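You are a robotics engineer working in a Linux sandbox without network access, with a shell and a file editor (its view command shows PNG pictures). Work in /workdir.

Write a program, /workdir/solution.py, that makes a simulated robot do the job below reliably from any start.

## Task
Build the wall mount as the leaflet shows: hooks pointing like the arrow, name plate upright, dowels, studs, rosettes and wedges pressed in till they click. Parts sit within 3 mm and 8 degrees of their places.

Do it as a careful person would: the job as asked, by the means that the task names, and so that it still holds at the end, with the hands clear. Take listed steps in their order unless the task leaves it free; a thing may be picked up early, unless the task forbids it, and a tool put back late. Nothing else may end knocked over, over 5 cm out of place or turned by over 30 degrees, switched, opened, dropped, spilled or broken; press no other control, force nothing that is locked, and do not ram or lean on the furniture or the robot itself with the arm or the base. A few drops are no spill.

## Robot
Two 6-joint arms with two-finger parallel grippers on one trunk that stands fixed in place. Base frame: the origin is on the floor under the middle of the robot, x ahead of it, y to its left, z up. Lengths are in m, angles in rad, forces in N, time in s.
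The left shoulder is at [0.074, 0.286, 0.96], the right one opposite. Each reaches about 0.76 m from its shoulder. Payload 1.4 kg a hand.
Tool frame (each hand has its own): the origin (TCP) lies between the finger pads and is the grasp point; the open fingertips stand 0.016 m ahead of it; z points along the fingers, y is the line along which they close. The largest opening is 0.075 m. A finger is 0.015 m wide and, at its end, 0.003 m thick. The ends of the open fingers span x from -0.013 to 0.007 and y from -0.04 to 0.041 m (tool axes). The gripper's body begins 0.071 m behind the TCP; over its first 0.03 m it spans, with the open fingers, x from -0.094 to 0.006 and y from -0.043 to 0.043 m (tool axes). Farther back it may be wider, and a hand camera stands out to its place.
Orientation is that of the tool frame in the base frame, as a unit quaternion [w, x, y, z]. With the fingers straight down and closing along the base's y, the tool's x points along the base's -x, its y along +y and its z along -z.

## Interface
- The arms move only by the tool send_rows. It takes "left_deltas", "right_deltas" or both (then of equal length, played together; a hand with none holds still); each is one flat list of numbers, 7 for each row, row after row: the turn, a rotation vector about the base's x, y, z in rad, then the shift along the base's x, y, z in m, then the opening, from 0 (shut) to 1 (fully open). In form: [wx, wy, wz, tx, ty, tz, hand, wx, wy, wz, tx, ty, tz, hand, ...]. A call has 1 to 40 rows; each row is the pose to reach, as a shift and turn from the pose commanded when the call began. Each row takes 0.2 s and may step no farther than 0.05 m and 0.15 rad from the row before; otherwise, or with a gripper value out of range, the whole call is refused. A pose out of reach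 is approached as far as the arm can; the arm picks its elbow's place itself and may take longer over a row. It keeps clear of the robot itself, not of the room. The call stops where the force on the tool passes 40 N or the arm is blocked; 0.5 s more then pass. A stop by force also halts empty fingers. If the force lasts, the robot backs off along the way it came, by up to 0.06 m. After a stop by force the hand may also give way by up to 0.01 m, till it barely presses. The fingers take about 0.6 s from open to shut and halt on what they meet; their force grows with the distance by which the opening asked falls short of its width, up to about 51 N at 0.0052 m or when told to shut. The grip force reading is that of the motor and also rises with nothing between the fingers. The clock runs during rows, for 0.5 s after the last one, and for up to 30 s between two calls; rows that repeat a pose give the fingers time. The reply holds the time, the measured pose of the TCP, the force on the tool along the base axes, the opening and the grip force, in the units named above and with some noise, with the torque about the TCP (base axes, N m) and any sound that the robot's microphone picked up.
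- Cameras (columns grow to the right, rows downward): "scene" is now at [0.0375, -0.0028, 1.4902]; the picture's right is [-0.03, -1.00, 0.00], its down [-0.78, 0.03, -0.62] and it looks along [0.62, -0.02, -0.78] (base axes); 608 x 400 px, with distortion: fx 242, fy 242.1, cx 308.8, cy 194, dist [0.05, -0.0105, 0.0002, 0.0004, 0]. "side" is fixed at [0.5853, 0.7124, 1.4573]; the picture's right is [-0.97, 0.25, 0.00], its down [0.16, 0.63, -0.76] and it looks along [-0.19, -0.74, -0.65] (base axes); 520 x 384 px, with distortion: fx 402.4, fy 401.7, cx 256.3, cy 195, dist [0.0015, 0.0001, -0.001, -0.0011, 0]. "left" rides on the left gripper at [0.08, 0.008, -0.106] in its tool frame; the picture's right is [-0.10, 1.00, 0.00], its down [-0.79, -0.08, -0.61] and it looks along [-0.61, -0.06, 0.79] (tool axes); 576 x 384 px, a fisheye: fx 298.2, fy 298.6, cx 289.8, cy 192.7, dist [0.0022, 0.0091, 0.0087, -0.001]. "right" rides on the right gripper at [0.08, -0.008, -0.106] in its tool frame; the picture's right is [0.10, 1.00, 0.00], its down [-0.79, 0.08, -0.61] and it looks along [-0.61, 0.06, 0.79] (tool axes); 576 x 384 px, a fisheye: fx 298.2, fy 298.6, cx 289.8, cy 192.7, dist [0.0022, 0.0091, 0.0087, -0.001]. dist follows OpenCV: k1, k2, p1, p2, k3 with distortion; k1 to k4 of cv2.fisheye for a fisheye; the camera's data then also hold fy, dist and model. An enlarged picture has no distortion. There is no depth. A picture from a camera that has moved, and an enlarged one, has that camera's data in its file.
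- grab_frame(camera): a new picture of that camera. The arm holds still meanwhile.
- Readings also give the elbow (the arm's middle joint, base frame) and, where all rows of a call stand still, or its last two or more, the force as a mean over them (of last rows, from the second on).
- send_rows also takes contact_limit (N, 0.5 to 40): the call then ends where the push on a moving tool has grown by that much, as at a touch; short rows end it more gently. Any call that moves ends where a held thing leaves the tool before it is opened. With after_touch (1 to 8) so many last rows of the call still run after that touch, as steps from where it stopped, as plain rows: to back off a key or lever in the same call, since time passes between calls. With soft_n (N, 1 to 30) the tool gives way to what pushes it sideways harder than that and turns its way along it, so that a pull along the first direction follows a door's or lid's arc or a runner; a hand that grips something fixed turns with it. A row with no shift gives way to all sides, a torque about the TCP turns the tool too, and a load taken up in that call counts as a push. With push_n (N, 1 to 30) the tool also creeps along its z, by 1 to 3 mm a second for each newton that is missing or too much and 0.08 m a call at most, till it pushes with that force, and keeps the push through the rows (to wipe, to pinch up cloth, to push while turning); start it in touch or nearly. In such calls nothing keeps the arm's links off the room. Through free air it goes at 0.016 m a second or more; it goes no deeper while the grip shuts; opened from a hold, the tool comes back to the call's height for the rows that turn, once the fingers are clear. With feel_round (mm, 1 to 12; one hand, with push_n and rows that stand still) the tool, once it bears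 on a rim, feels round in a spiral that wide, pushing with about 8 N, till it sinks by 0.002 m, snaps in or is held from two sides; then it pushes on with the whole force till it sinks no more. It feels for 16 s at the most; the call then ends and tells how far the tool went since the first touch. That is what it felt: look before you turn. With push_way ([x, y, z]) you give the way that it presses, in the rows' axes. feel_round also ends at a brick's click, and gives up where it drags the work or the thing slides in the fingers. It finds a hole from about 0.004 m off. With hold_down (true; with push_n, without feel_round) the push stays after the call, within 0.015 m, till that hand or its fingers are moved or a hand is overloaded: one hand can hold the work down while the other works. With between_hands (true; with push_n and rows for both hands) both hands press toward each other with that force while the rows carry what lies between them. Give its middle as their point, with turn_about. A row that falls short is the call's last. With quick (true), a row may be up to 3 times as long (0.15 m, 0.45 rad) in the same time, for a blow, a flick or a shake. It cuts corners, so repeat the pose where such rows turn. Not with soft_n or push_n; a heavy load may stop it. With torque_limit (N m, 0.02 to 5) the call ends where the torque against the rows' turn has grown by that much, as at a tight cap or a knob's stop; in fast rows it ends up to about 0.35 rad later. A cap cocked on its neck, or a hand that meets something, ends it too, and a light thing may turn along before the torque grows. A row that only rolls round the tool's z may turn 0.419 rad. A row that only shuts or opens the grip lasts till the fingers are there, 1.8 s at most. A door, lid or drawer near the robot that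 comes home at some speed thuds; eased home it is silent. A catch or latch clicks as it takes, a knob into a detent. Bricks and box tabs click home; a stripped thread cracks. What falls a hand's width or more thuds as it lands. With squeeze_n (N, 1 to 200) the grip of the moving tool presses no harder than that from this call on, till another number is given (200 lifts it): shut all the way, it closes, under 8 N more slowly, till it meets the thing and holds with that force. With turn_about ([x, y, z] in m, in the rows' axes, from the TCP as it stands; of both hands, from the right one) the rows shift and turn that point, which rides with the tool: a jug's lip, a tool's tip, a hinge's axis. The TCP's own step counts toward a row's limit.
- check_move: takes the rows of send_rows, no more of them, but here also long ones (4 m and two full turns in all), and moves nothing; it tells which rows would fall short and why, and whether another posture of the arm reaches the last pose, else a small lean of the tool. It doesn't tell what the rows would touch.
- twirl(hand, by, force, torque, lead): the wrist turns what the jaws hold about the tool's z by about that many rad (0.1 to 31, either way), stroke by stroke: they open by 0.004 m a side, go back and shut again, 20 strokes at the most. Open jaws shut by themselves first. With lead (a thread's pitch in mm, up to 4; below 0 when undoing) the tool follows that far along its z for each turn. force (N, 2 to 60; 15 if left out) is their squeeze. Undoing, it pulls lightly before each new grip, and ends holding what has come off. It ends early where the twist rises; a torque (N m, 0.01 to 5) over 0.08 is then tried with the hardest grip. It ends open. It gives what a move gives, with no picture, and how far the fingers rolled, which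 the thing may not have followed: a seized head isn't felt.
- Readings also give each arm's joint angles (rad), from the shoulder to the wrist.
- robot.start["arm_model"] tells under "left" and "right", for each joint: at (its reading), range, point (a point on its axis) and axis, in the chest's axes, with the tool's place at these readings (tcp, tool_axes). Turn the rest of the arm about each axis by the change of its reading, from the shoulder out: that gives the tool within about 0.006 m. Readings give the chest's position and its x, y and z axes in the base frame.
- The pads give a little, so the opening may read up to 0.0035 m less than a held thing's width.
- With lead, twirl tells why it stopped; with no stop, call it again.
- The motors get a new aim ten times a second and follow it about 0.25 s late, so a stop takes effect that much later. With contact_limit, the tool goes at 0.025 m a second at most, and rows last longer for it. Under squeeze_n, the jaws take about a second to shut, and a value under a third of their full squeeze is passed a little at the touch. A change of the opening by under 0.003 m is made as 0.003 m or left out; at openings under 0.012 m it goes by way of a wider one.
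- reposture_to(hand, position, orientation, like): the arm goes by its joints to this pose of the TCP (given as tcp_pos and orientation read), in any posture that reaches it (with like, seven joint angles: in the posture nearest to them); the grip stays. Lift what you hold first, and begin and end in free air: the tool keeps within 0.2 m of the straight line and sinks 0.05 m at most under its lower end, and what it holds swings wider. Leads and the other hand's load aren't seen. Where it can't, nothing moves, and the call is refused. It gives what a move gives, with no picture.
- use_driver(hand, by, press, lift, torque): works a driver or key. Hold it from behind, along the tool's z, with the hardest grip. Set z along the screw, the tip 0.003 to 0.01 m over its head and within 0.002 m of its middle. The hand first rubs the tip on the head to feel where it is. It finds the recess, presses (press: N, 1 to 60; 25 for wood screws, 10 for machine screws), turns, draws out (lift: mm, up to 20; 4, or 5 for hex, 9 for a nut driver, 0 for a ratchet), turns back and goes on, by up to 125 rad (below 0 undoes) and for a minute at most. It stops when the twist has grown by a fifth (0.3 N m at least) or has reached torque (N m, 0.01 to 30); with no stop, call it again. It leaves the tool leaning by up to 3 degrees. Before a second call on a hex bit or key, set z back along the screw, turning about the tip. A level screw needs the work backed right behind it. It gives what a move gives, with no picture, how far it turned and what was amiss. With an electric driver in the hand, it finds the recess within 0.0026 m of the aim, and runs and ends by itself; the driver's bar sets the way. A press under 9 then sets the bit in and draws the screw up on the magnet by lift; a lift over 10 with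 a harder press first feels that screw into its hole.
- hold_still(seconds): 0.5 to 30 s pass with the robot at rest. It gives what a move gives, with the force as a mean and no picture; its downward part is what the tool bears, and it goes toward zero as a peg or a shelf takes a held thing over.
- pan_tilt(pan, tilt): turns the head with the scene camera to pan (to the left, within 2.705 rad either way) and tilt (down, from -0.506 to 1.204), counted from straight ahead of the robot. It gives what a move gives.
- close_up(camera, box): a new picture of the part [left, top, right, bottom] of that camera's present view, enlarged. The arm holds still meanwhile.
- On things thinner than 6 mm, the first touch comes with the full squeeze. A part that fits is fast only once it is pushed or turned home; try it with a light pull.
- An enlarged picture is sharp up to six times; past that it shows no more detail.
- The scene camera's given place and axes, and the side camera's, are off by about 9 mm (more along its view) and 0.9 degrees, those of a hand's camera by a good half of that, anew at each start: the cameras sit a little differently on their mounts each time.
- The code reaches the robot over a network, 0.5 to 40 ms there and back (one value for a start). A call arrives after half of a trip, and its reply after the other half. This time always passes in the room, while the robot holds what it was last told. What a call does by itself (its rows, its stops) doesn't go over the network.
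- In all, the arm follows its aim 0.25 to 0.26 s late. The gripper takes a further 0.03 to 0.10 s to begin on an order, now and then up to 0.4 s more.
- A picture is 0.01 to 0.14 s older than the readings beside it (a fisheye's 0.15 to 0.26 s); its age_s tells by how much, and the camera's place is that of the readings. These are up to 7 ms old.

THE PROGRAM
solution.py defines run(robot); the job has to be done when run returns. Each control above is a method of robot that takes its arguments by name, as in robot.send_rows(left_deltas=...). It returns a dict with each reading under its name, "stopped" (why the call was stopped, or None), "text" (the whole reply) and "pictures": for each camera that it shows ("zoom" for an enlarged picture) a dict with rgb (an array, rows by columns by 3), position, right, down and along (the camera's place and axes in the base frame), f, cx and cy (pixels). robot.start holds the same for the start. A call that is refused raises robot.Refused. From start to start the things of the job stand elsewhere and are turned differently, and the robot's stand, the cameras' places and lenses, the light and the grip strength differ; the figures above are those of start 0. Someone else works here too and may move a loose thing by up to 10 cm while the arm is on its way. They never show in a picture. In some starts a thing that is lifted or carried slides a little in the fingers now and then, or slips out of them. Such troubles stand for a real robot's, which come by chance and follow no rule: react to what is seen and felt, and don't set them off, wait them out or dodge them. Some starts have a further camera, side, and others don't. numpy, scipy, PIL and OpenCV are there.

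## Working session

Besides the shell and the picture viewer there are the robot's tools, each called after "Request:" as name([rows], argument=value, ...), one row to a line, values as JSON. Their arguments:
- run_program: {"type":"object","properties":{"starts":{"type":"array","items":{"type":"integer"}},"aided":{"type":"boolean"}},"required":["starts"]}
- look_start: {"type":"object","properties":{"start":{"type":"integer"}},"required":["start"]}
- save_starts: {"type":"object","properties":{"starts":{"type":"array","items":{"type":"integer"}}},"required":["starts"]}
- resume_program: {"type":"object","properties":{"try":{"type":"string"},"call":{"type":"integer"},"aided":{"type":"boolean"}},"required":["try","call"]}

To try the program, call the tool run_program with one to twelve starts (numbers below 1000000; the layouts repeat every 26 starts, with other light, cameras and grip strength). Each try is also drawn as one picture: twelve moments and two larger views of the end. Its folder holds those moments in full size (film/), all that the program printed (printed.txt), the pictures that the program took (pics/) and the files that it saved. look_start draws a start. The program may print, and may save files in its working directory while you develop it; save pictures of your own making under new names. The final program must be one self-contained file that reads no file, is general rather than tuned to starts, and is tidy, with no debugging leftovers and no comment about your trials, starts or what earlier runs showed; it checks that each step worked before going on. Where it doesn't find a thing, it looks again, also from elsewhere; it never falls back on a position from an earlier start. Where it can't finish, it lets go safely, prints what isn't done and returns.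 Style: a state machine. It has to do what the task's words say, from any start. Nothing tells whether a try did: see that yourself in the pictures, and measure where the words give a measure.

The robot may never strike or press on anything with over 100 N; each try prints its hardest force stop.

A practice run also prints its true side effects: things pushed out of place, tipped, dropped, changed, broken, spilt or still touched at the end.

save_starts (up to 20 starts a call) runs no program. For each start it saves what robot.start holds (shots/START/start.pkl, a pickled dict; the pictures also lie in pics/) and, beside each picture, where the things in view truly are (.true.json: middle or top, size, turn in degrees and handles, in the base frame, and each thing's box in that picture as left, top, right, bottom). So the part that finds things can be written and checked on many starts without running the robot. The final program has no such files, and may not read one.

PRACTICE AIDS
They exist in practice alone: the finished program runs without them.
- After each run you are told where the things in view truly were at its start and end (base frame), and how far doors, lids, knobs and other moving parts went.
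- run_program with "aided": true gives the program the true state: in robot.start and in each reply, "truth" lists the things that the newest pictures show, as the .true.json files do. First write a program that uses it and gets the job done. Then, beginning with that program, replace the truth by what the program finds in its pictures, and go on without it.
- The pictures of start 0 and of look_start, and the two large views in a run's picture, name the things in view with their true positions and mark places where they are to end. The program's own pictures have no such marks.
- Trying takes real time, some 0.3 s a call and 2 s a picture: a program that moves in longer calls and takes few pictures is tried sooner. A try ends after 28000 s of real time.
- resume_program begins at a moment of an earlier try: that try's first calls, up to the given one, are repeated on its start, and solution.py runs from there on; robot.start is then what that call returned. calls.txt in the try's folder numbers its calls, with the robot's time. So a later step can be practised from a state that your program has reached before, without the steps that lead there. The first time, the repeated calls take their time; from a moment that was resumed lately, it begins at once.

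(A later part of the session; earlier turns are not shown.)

```bash
cd /workdir && wc -l src/*.py && cat build.py lg py
```

```text
   16 src/00_head.py
   15 src/05_dev.py
   69 src/10_poses.py
  182 src/20_shapes.py
  216 src/30_views.py
   79 src/40_tray.py
  101 src/42_parts.py
   52 src/43_relief.py
   93 src/45_gripper.py
  106 src/46_grips.py
  151 src/50_arms.py
  297 src/55_finding.py
  210 src/58_planning.py
  174 src/60_rig.py
 1761 total
import glob,sys,re
def text(dev=True):
    t='\n\n'.join(open(f).read().rstrip('\n')+'\n' for f in sorted(glob.glob('/workdir/src/*.py')) if dev or '_dev' not in f)
    if not dev: t='\n'.join(l for l in t.split('\n') if not l.endswith('# dev'))
    return t
if __name__=='__main__':
    final='--final' in sys.argv
    t=text(not final)
    for f in sys.argv[1:]:
        if f[0]!='-': t+='\n\n'+open(f).read()
    compile(t,'solution.py','exec')
    open('/workdir/solution.py','w').write(t)
#!/bin/bash
d=${1:-$(ls -d /workdir/runs/*/ | tail -1)}; grep -v -E "grab_frame|close_up|^drift" $d/log.txt
#!/bin/bash
cd /workdir; OMP_NUM_THREADS=1 OPENBLAS_NUM_THREADS=1 PYTHONPATH=/workdir:/workdir/exp:$PYTHONPATH exec python3 "$@"
```

```bash
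cd /workdir && cat src/00_head.py src/05_dev.py src/10_poses.py src/20_shapes.py src/30_views.py
```

```text
"""Builds the wall mount of the leaflet with two arms."""
import functools
import itertools
from collections import namedtuple
from types import SimpleNamespace

import cv2
import numpy as np
from scipy.optimize import least_squares
from scipy.spatial import ConvexHull, cKDTree
from scipy.spatial.transform import Rotation

MM = 0.001
DEG = np.pi / 180
EX, EY, EZ = np.eye(3)
HANDS = ("left", "right")
import pickle, time, os  # dev
np.set_printoptions(precision=3, suppress=True, linewidth=220)  # dev
LOG = [None]  # dev
def log(*a):  # dev
    if LOG[0] is None: LOG[0] = open("log.txt", "w", buffering=1) if "runs" in os.getcwd() else __import__("sys").stdout  # dev
    print(*[round(float(v), 3) if isinstance(v, (float, np.floating)) else v for v in a], file=LOG[0])  # dev
def short(d): return "[%s | %s]" % (" ".join("%.1f" % v for v in d[:3] * 1000), " ".join("%.1f" % v for v in d[3:] / DEG))  # dev
CALLS = [0]  # dev
def trace(control, arguments, rig):  # dev
    CALLS[0] += 1; r = rig.reply  # dev
    if control in ("grab_frame", "close_up"): return log("  #%d" % CALLS[0], control, arguments["camera"])  # dev
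    extra = [l for l in r["text"].split("\n") if not l.startswith(("left", "right", "chest", "head", "clock", "truth"))]  # dev
    for a in rig.arms:  # dev
        rows = arguments.get(a.hand + "_deltas")  # dev
        if rows: log("  #%d t%.0f" % (CALLS[0], r["clock"]), a.hand, len(rows) // 7, {k: (np.round(v, 2).tolist()) for k, v in arguments.items() if "deltas" not in k} or "", "at", (a.pose_at(a.q)[:3, 3] * 1000).round(1), "F", r[a.hand + "_wrist_force"], "gap %.1f/%.0f" % (a.gap * 1000, r[a.hand + "_grip_force"]), *[e[:420] for e in extra])  # dev
# ---------------------------------------------------------------- poses

def unit(v):
    v = np.asarray(v, float)
    return v / np.maximum(np.linalg.norm(v, axis=-1, keepdims=True), 1e-12)


def rotation(vector):
    vector = np.asarray(vector, float)
    return cv2.Rodrigues(vector)[0] if vector.ndim == 1 else Rotation.from_rotvec(vector).as_matrix()


def pose(position=(0, 0, 0), R=np.eye(3)):
    T = np.zeros(np.broadcast_shapes(np.shape(position)[:-1], R.shape[:-2]) + (4, 4))
    T[..., :3, :3], T[..., :3, 3], T[..., 3, 3] = R, position, 1
    return T


def flat_pose(x, y, z, yaw=0.0):
    return pose((x, y, z), rotation(EZ * yaw))


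def tool_pose(position, yaw=0.0, tilt=0.0):
    """Fingers down with the camera on the robot's side, then leaning forward by tilt and turned by yaw."""
    return pose(position, rotation(EZ * yaw) @ rotation(-EY * tilt) @ np.diag([-1.0, 1, -1]))


def inverse(T):
    back = T[..., :3, :3].swapaxes(-1, -2)
    return pose(-(back @ T[..., :3, 3:])[..., 0], back)


def apply(T, points):
    return np.asarray(points) @ T[..., :3, :3].swapaxes(-1, -2) + (T[:3, 3] if T.ndim == 2 else T[..., None, :3, 3])


def shifted(T, by):
    return pose(T[..., :3, 3] + by, T[..., :3, :3])


def nudged(T, step, pivot=None):
    """T after a shift step[:3] and a turn step[3:] about the pivot (its own origin if left out)."""
    R = rotation(step[3:])
    pivot = T[:3, 3] if pivot is None else pivot
    return pose(pivot + R @ (T[:3, 3] - pivot) + step[:3], R @ T[:3, :3])


def difference(A, B):
    """The shift and turn that lead from pose B to pose A."""
    turn = Rotation.from_matrix(A[..., :3, :3] @ B[..., :3, :3].swapaxes(-1, -2)).as_rotvec()
    return np.concatenate([A[..., :3, 3] - B[..., :3, 3], turn], -1)


def apart(A, B):
    """The distance and the angle between two poses."""
    step = difference(A, B)
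    return np.linalg.norm(step[..., :3], axis=-1), np.linalg.norm(step[..., 3:], axis=-1)


def between(A, B, share):
    return nudged(A, difference(B, A) * share)


def yaw_of(T):
    return np.arctan2(T[1, 0], T[0, 0])


def wrapped(angle):
    return (angle + np.pi) % (2 * np.pi) - np.pi
# ---------------------------------------------------------------- shapes

class Solid:
    """A convex piece, for lines of sight and for collisions."""

    def __init__(self, corners):
        hull = ConvexHull(corners)
        self.corners = np.asarray(corners)[hull.vertices]
        self.planes = np.unique(hull.equations.round(6), axis=0)
        self.centre = (self.corners.min(0) + self.corners.max(0)) / 2
        self.radius = np.linalg.norm(self.corners - self.centre, axis=1).max()

    def skin(self, spacing):
        """Points that cover the surface."""
        seams, faces = [], []
        for a, b, c in self.corners[ConvexHull(self.corners).simplices]:
            count = int(np.linalg.norm([a - b, b - c, c - a], axis=1).max() / spacing * 2) + 1
            u, v = np.triu_indices(count + 1)
            points = a + np.outer(u / count, b - a) + np.outer(1 - v / count, c - a)
            seams.append(points[(u == 0) | (v == count) | (u == v)])
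            faces.append(points)
        points = np.vstack([self.corners, *seams, *faces])
        return points[np.unique((points / spacing).round(), axis=0, return_index=True)[1]]

    def hides(self, eye, points, grow):
        """Which of the points lie behind this piece, seen from the eye."""
        rays = points - eye
        share = np.clip(rays @ (self.centre - eye) / (rays * rays).sum(1), 0, 1)
        near = np.linalg.norm(eye + share[:, None] * rays - self.centre, axis=1) < self.radius + 2 * max(grow, 0)
        hidden = np.zeros(len(points), bool)
        if near.any():
            outside = self.planes[:, :3] @ eye + self.planes[:, 3] - grow
            rate = rays[near] @ self.planes[:, :3].T
            cut = -outside / np.where(np.abs(rate) < 1e-12, 1e-12, rate)
            enter = np.where(rate < 0, cut, 0).max(1, initial=0)
            leave = np.where(rate >= 0, cut, 1).min(1, initial=1)
            hidden[near] = enter < leave
        return hidden


class Shape:
    """A rigid thing: convex pieces, the mouths of its holes, points on its edges, and rings of its turned surfaces.

    An edge sample holds its place, its direction, the normals of the two faces that meet there,
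    whether it shows only as a contour, and whether the first face is known to be the brighter.
    """

    def __init__(self, spacing):
        self.spacing = spacing
        self.solids = []
        self.mouths = []
        self.edges = np.zeros((0, 14))
        self.rings = np.zeros((0, 4))

    def corners(self):
        return np.vstack([solid.corners for solid in self.solids])

    def middle(self):
        return (self.corners.min(0) + self.corners.max(0)) / 2

    def size(self):
        return np.linalg.norm(np.ptp(self.corners, axis=0))

    def skin(self):
        points = np.vstack([solid.skin(self.spacing + MM) for solid in self.solids])
        for mouth in self.mouths:
            points = points[~((points > mouth.min(0)) & (points < mouth.max(0)))[:, :2].all(1)]
        return np.vstack([points, self.edges[:, :3]]) if self.mouths else points

    def add_edge(self, a, b, first, second, smooth=False, bright=0):
        count = max(1, round(np.linalg.norm(b - a) / self.spacing + 0.01))
        points = a + (np.arange(count)[:, None] + 0.5) / count * (b - a)
        rest = np.r_[unit(b - a), first, second, smooth, bright]
        self.edges = np.vstack([self.edges, np.c_[points, np.tile(rest, (count, 1))]])

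    def add_circle(self, centre, radius, first, second, bright=0, T=np.eye(4)):
        """A circular edge; the faces' normals are given as (radial, axial)."""
        count = max(12, round(2 * np.pi * radius / self.spacing))
        angle = np.arange(count) * 2 * np.pi / count
        radial = np.c_[np.cos(angle), np.sin(angle), np.zeros(count)]
        ways = [np.cross(EZ, radial), radial * first[0] + EZ * first[1], radial * second[0] + EZ * second[1]]
        self.edges = np.vstack([self.edges, np.column_stack(
            [apply(T, centre + radial * radius), *[w @ T[:3, :3].T for w in ways],
             np.zeros(count), np.full(count, bright)])])

    def add_hole(self, x, y, z, diameter):
        self.add_circle(np.array([x, y, z]), diameter / 2, (0, 1), (-1, 0), bright=1)
        self.mouths.append(drum(x, y, diameter / 2, [z]))

    def add_slot(self, corners, z):
        self.add_rim(corners, z, bright=0)
        self.mouths.append(np.c_[corners, np.full(len(corners), z)])

    def add_rim(self, corners, z, bright=1):
        """The border of a recess or a mark in a top face; corners run anticlockwise."""
        corners = np.c_[corners, np.full(len(corners), z)]
        for a, b in zip(corners, np.roll(corners, -1, 0)):
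            self.add_edge(a, b, EZ, np.cross(EZ, unit(b - a)), bright=bright)

    def add_prism(self, corners, low, high, T=np.eye(4), pieces=None, top_only=False, bright=0):
        """An anticlockwise polygon raised from low to high; pieces lists its convex parts' corners."""
        corners = np.asarray(corners, float)
        top, foot = (apply(T, np.c_[corners, np.full(len(corners), z)]) for z in (high, low))
        up = T[:3, 2]
        sides = np.cross(unit(np.roll(top, -1, 0) - top), up)
        for i, side in enumerate(sides):
            j = (i + 1) % len(corners)
            self.add_edge(top[i], top[j], up, side, bright=bright)
            if not top_only:
                self.add_edge(foot[i], foot[j], -up, side)
                self.add_edge(foot[j], top[j], side, sides[j], smooth=side @ sides[j] > 0.8)
        for piece in [range(len(corners))] if pieces is None else pieces:
            self.solids.append(Solid(np.vstack([top[list(piece)], foot[list(piece)]])))

    def add_frame(self, outer, inner, height):
        """Four walls between two rectangles."""
        self.add_prism(outer, 0, height, pieces=[], top_only=True, bright=1)
        self.add_rim(inner, height)
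        for i in range(4):
            wall = (outer[i - 1], outer[i], inner[i], inner[i - 1])
            self.solids.append(Solid([(x, y, z) for x, y in wall for z in (0, height)]))

    def add_turned(self, profile):
        """A convex turned piece about z; the profile is (radius, z) from the foot up."""
        profile = np.asarray(profile, float)
        steps = np.diff(profile, axis=0)
        normals = np.vstack([(0, -1), unit(np.c_[steps[:, 1], -steps[:, 0]]), (0, 1)])
        for (radius, z), below, above in zip(profile, normals, normals[1:]):
            if below @ above < 0.9:
                self.add_circle(EZ * z, radius, above, below)
        for start, step, normal in zip(profile, steps, normals[1:]):
            count = max(1, round(np.linalg.norm(step) / self.spacing))
            places = start + (np.arange(count)[:, None] + 0.5) / count * step
            self.rings = np.vstack([self.rings, np.c_[places, np.tile(normal, (count, 1))]])
        self.solids.append(Solid(np.vstack([drum(0, 0, radius, [z]) for radius, z in profile])))

    def hides(self, eye, points, grow):
        hidden = np.zeros(len(points), bool)
        for solid in self.solids:
            hidden |= solid.hides(eye, points, grow)
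        return hidden

    def seen_from(self, eye):
        """The edges and contours that face the eye: places, outward directions, contour flags, brightness hints."""
        points, along, first, second = (self.edges[:, k:k + 3] for k in (0, 3, 6, 9))
        rays = unit(eye - points)
        a, b = (first * rays).sum(1), (second * rays).sum(1)
        contour = a * b < 0
        shown = contour | ((self.edges[:, 12] == 0) & (a > 0) & (b > 0))
        out = unit(np.cross(along, rays))
        away = np.where((contour & (self.edges[:, 13] == 0))[:, None], first + second, second - first * 1e-3)
        away = np.where(self.edges[:, 13:] != 0, second - (second * rays).sum(1, keepdims=True) * rays, away)
        out *= np.where((out * away).sum(1) < 0, -1, 1)[:, None]
        found = [np.c_[points, out, contour, self.edges[:, 13]][shown]]
        radius, z, radial, axial = self.rings.T
        cosine = (radial * radius + axial * (z - eye[2])) / (radial * np.hypot(eye[0], eye[1]) + 1e-12)
        has = np.abs(cosine) < 1
        for side in (-1, 1):
            angle = np.arctan2(eye[1], eye[0]) + side * np.arccos(cosine[has])
            way = np.c_[np.cos(angle), np.sin(angle), np.zeros(len(angle))]
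            found.append(np.c_[way * radius[has, None] + EZ * z[has, None],
                               way * radial[has, None] + EZ * axial[has, None],
                               np.ones(len(angle)), np.zeros(len(angle))])
        found = np.vstack(found)
        return found[~self.hides(eye, found[:, :3], -0.15 * MM)]


def rectangle(x, y, length, width):
    return np.array([(-1, -1), (1, -1), (1, 1), (-1, 1)]) * (length / 2, width / 2) + (x, y)


def box_corners(x, y, z):
    return np.array(list(itertools.product(x, y, z)), float)


def drum(x, y, radius, heights):
    angles = np.arange(16) * np.pi / 8
    return np.array([(x + radius * np.cos(a), y + radius * np.sin(a), z) for a in angles for z in heights])
# ---------------------------------------------------------------- pictures

Outline = namedtuple("Outline", "points out contour bright")
LINEAR = (np.arange(256, dtype=np.float32) / 255) ** 2.2


class View:
    """A picture with its lens; self.pose is the camera's pose in whichever frame the caller works in."""

    def __init__(self, picture):
        self.rgb = picture["rgb"]
        self.size = np.array(self.rgb.shape[1::-1])
        self.focal = np.array([picture["f"], picture.get("fy", picture["f"])])
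        self.middle = np.array([picture["cx"], picture["cy"]]) - 0.5
        self.fisheye = picture.get("model") == "fisheye"
        self.bend = np.asarray(picture.get("dist", np.zeros(5)), float)
        axes = np.column_stack([picture[k] for k in ("right", "down", "along")])
        self.told = pose(picture["position"], Rotation.from_matrix(axes).as_matrix())
        self.pose = self.told.copy()
        self.blurs = {}

    @property
    def eye(self):
        return self.pose[:3, 3]

    def project(self, points, camera=None):
        camera = self.pose if camera is None else camera
        v = (np.asarray(points) - camera[:3, 3]) @ camera[:3, :3]
        k = self.bend
        if self.fisheye:
            off = np.maximum(np.hypot(v[..., 0], v[..., 1]), 1e-12)
            angle = np.minimum(np.arctan2(off, v[..., 2]), 1.5)
            s = angle * angle
            flat = v[..., :2] * (angle * (1 + s * (k[0] + s * (k[1] + s * (k[2] + s * k[3])))) / off)[..., None]
        else:
            flat = v[..., :2] / np.maximum(v[..., 2:], 1e-4)
            if k.any():
                s = np.minimum((flat * flat).sum(-1, keepdims=True), 3)
                flat = flat * (1 + s * (k[0] + s * k[1]))
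        return flat * self.focal + self.middle

    def scale_at(self, point):
        """Pixels to the metre at a point's distance."""
        ray = point - self.eye
        return self.focal[0] / (np.linalg.norm(ray) if self.fisheye else ray @ self.pose[:3, 2])

    def holds(self, pixels, border=3):
        return ((pixels > border) & (pixels < self.size - 1 - border)).all(-1)

    def light(self):
        """The picture in linear light, brightened if it is dark."""
        light = LINEAR[self.rgb]
        return light / np.float32(np.clip(np.percentile(light[::5, ::5], 97) / 0.7, 0.25, 1))

    def blurred(self, sigma):
        if sigma not in self.blurs:
            self.blurs[sigma] = cv2.GaussianBlur(self.light, (0, 0), sigma)
        return self.blurs[sigma]


def sample(image, pixels):
    """The image at the given pixel places, interpolated."""
    flat = np.asarray(pixels, np.float32).reshape(-1, 2)
    padded = np.vstack([flat, np.zeros((-len(flat) % 256 + 256, 2), np.float32)]).reshape(-1, 256, 2)
    values = cv2.remap(image, padded, None, cv2.INTER_LINEAR, borderMode=cv2.BORDER_REPLICATE)
    return values.reshape((-1,) + image.shape[2:])[:len(flat)].reshape(np.shape(pixels)[:-1] + image.shape[2:])


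def painted(view, shape, T, canvas=None, value=1):
    """A picture that holds the value wherever the shape covers the view."""
    canvas = np.zeros(view.rgb.shape[:2], np.uint8) if canvas is None else canvas
    for solid in shape.solids:
        pixels = np.clip(view.project(apply(T, solid.corners)), -5000, 5000)
        cv2.fillConvexPoly(canvas, cv2.convexHull((pixels * 8).round().astype(np.int32)), value, shift=3)
    return canvas


def mosaic(views, xs, ys, grain=0.6 * MM):
    """Joins views that share one eye into a view straight down, over these ranges of the plane z = 0."""
    eye = views[0].eye
    x, y = np.meshgrid(np.arange(xs[1], xs[0], -grain), np.arange(ys[1], ys[0], -grain), indexing="ij")
    spots = np.stack([x, y, np.zeros_like(x)], -1)[::8, ::8]
    rgb, depth = np.zeros((len(spots) * 8 - 8, spots.shape[1] * 8 - 8, 3), np.uint8), 0
    grid = np.stack(np.meshgrid(np.arange(rgb.shape[1]), np.arange(rgb.shape[0])), -1).astype(np.float32) / 8
    for view in views:
        pixels = cv2.remap(view.project(spots).astype(np.float32), grid, None, cv2.INTER_LINEAR)
        inside = np.minimum(pixels, view.size - 1 - pixels).min(-1) * view.focal[0] ** 3
        piece = cv2.remap(view.rgb, pixels, None, cv2.INTER_CUBIC)
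        shared = (np.minimum(inside, depth) > 0)[::6, ::6]
        shared &= piece[::6, ::6, 1] > 10
        gain = np.median(rgb[::6, ::6][shared] / (piece[::6, ::6][shared] + 0.5), axis=0) if shared.any() else 1
        rgb[inside > depth] = np.minimum(piece[inside > depth] * gain, 255)
        depth = np.maximum(depth, inside)
    return View({"rgb": rgb, "f": eye[2] / grain, "cx": (ys[1] - eye[1]) / grain + 0.5,
                 "cy": (xs[1] - eye[0]) / grain + 0.5, "position": eye, "right": -EY, "down": -EX, "along": -EZ})


def outline(view, shape, T, others=(), grow=0.5 * MM):
    """The edges of a shape at pose T that the view shows past the other (shape, pose) pairs."""
    seen = shape.seen_from(apply(inverse(T), view.eye))
    points, out = apply(T, seen[:, :3]), seen[:, 3:6] @ T[:3, :3].T
    keep = view.holds(view.project(points))
    for other, place in others:
        back = inverse(place)
        keep[keep] = ~other.hides(apply(back, view.eye), apply(back, points[keep]), grow)
    return Outline(points[keep], out[keep], seen[keep, 6] > 0, seen[keep, 7])


class EdgeMatch:
    """For each point of an outline, the steps in the picture that lie across it within some pixels."""

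    def __init__(self, view, line, reach):
        self.view, self.line, self.reach = view, line, reach
        self.pixels = view.project(line.points)
        rays = unit(line.points - view.eye)
        along = unit(view.project(line.points + np.cross(rays, line.out) * 1e-4) - self.pixels)
        across = np.c_[-along[:, 1], along[:, 0]]
        outward = view.project(line.points + line.out * 1e-4) - self.pixels
        self.across = across * np.where((across * outward).sum(1) < 0, -1, 1)[:, None]
        stride = max(1, round(reach / 8))
        count = int(np.ceil(reach / stride)) + 2
        offsets = np.arange(-count, count + 1) * stride
        places = (self.pixels[:, None, None] + self.across[:, None, None] * offsets[:, None, None]
                  + along[:, None, None] * np.array([-1.0, 0, 1])[:, None] * stride)
        colours = sample(view.blurred(0.6 * stride), places).mean(2)
        slope = colours[:, 2:] - colours[:, :-2]
        size = np.linalg.norm(slope, axis=2)
        before, here, after = size[:, :-2], size[:, 1:-1], size[:, 2:]
        peak = (here > before) & (here >= after)
        peak &= line.bright[:, None] * slope[:, 1:-1, :2].sum(2) <= 0
        self.places = offsets[2:-2] + stride * np.where(
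            peak, 0.5 * (before - after) / np.minimum(before - 2 * here + after, -1e-6), 0)
        contrast = here / (np.linalg.norm(colours[:, 2:-2], axis=2) + 0.02)
        self.strength = np.where(peak, contrast ** 2 / (contrast ** 2 + 0.15 ** 2), 0)

    def offsets(self, pixels):
        return ((pixels - self.pixels) * self.across).sum(1)

    def nearest(self, offsets, spread):
        """The best step for each point that now lies at these offsets, and how much it counts."""
        weight = self.strength / (1 + ((self.places - offsets[:, None]) / (spread * self.reach)) ** 2) ** 2
        rows, best = np.arange(len(weight)), weight.argmax(1)
        return self.places[rows, best], weight[rows, best]


def fit_edges(matches, locate, prior, spreads, start=None):
    """Finds the parameters for which locate(match, parameters) puts the outlines on their steps.

    prior holds the parameters' standard deviations; spreads are the tolerances of the rounds, as shares of
    the reach. Returns the parameters, their information and each point's support.
    """
    x = np.zeros(len(prior)) if start is None else start.copy()
    base = [m.offsets(locate(m, x)) for m in matches]
    slopes = np.vstack([np.column_stack([(m.offsets(locate(m, x + step)) - b) / step.sum()
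                                         for step in np.diag(prior * 0.01)]) for m, b in zip(matches, base)])
    reaches = np.concatenate([np.full(len(m.pixels), m.reach) for m in matches])
    for spread in spreads:
        offsets = [m.offsets(locate(m, x)) for m in matches]
        aims, weights = map(np.concatenate, zip(*[m.nearest(o, spread) for m, o in zip(matches, offsets)]))
        trust = weights / (spread * reaches) ** 2
        information = slopes.T @ (slopes * trust[:, None])
        pull = slopes.T @ (trust * (aims - np.concatenate(offsets)))
        x = x + np.linalg.solve(information + np.diag(prior ** -2.0), pull - x / prior ** 2)
    return x, information, weights


def locate_camera(views, shape, others=(), reaches=(8, 3), shift=0.02, turn=0.1):
    """Corrects the common pose of some views by a shape that stands at the origin."""
    start = views[0].pose
    prior = np.repeat([shift, turn], 3)
    x = np.zeros(6)
    for reach in reaches:
        lines = [outline(view, shape, np.eye(4), others, 1.5 * MM) for view in views]
        if min(len(line.points) for line in lines) < 8:
            return np.zeros((6, 6)), np.zeros(1)
        matches = [EdgeMatch(view, line, reach) for view, line in zip(views, lines)]
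        x, information, weights = fit_edges(
            matches, lambda m, step: m.view.project(m.line.points, nudged(start, step)), prior,
            np.geomspace(0.8, max(0.9 / reach, 0.25), 6), x)
        for view in views:
            view.pose = nudged(start, x)
    return information, weights


def fit_pose(views, shape, T, freedom, others=(), reaches=(4 * MM, 1.5 * MM)):
    """Moves a shape onto its edges in the views. The rows of freedom are the shifts and turns that it is likely to need.

    Returns the pose and the edges' support.
    """
    x, weights = np.zeros(len(freedom)), np.zeros(1)
    pivot = apply(T, shape.middle)
    for reach in reaches:
        now = nudged(T, x @ freedom, pivot)
        pixels = [max(2.0, reach * view.scale_at(pivot)) for view in views]
        lines = [outline(view, shape, now, others) for view in views]
        matches = [EdgeMatch(view, line, p) for view, line, p in zip(views, lines, pixels) if len(line.points) >= 8]
        if not matches:
            return T, np.zeros(1)
        back = inverse(now)
        x, _, weights = fit_edges(
            matches, lambda m, step: m.view.project(apply(nudged(T, step @ freedom, pivot) @ back, m.line.points)),
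            np.ones(len(x)), np.geomspace(0.8, 0.35, 5), x)
    return nudged(T, x @ freedom, pivot), weights


def search(score, spread, rounds=8, count=150):
    """The parameters with the best score, by drawing samples and narrowing in on the best of them."""
    random = np.random.default_rng(0)
    mean, covariance = np.zeros(len(spread)), np.diag(spread ** 2)
    for _ in range(rounds):
        tries = random.multivariate_normal(mean, covariance, count, method="cholesky")
        scores = np.array([score(x) - 0.01 * ((x / spread) ** 2).sum() for x in tries])
        best = tries[np.argsort(-scores)[:count // 8]]
        mean, covariance = best.mean(0), 0.7 * np.cov(best.T) + 0.15 * covariance
    return mean, score(mean)
```

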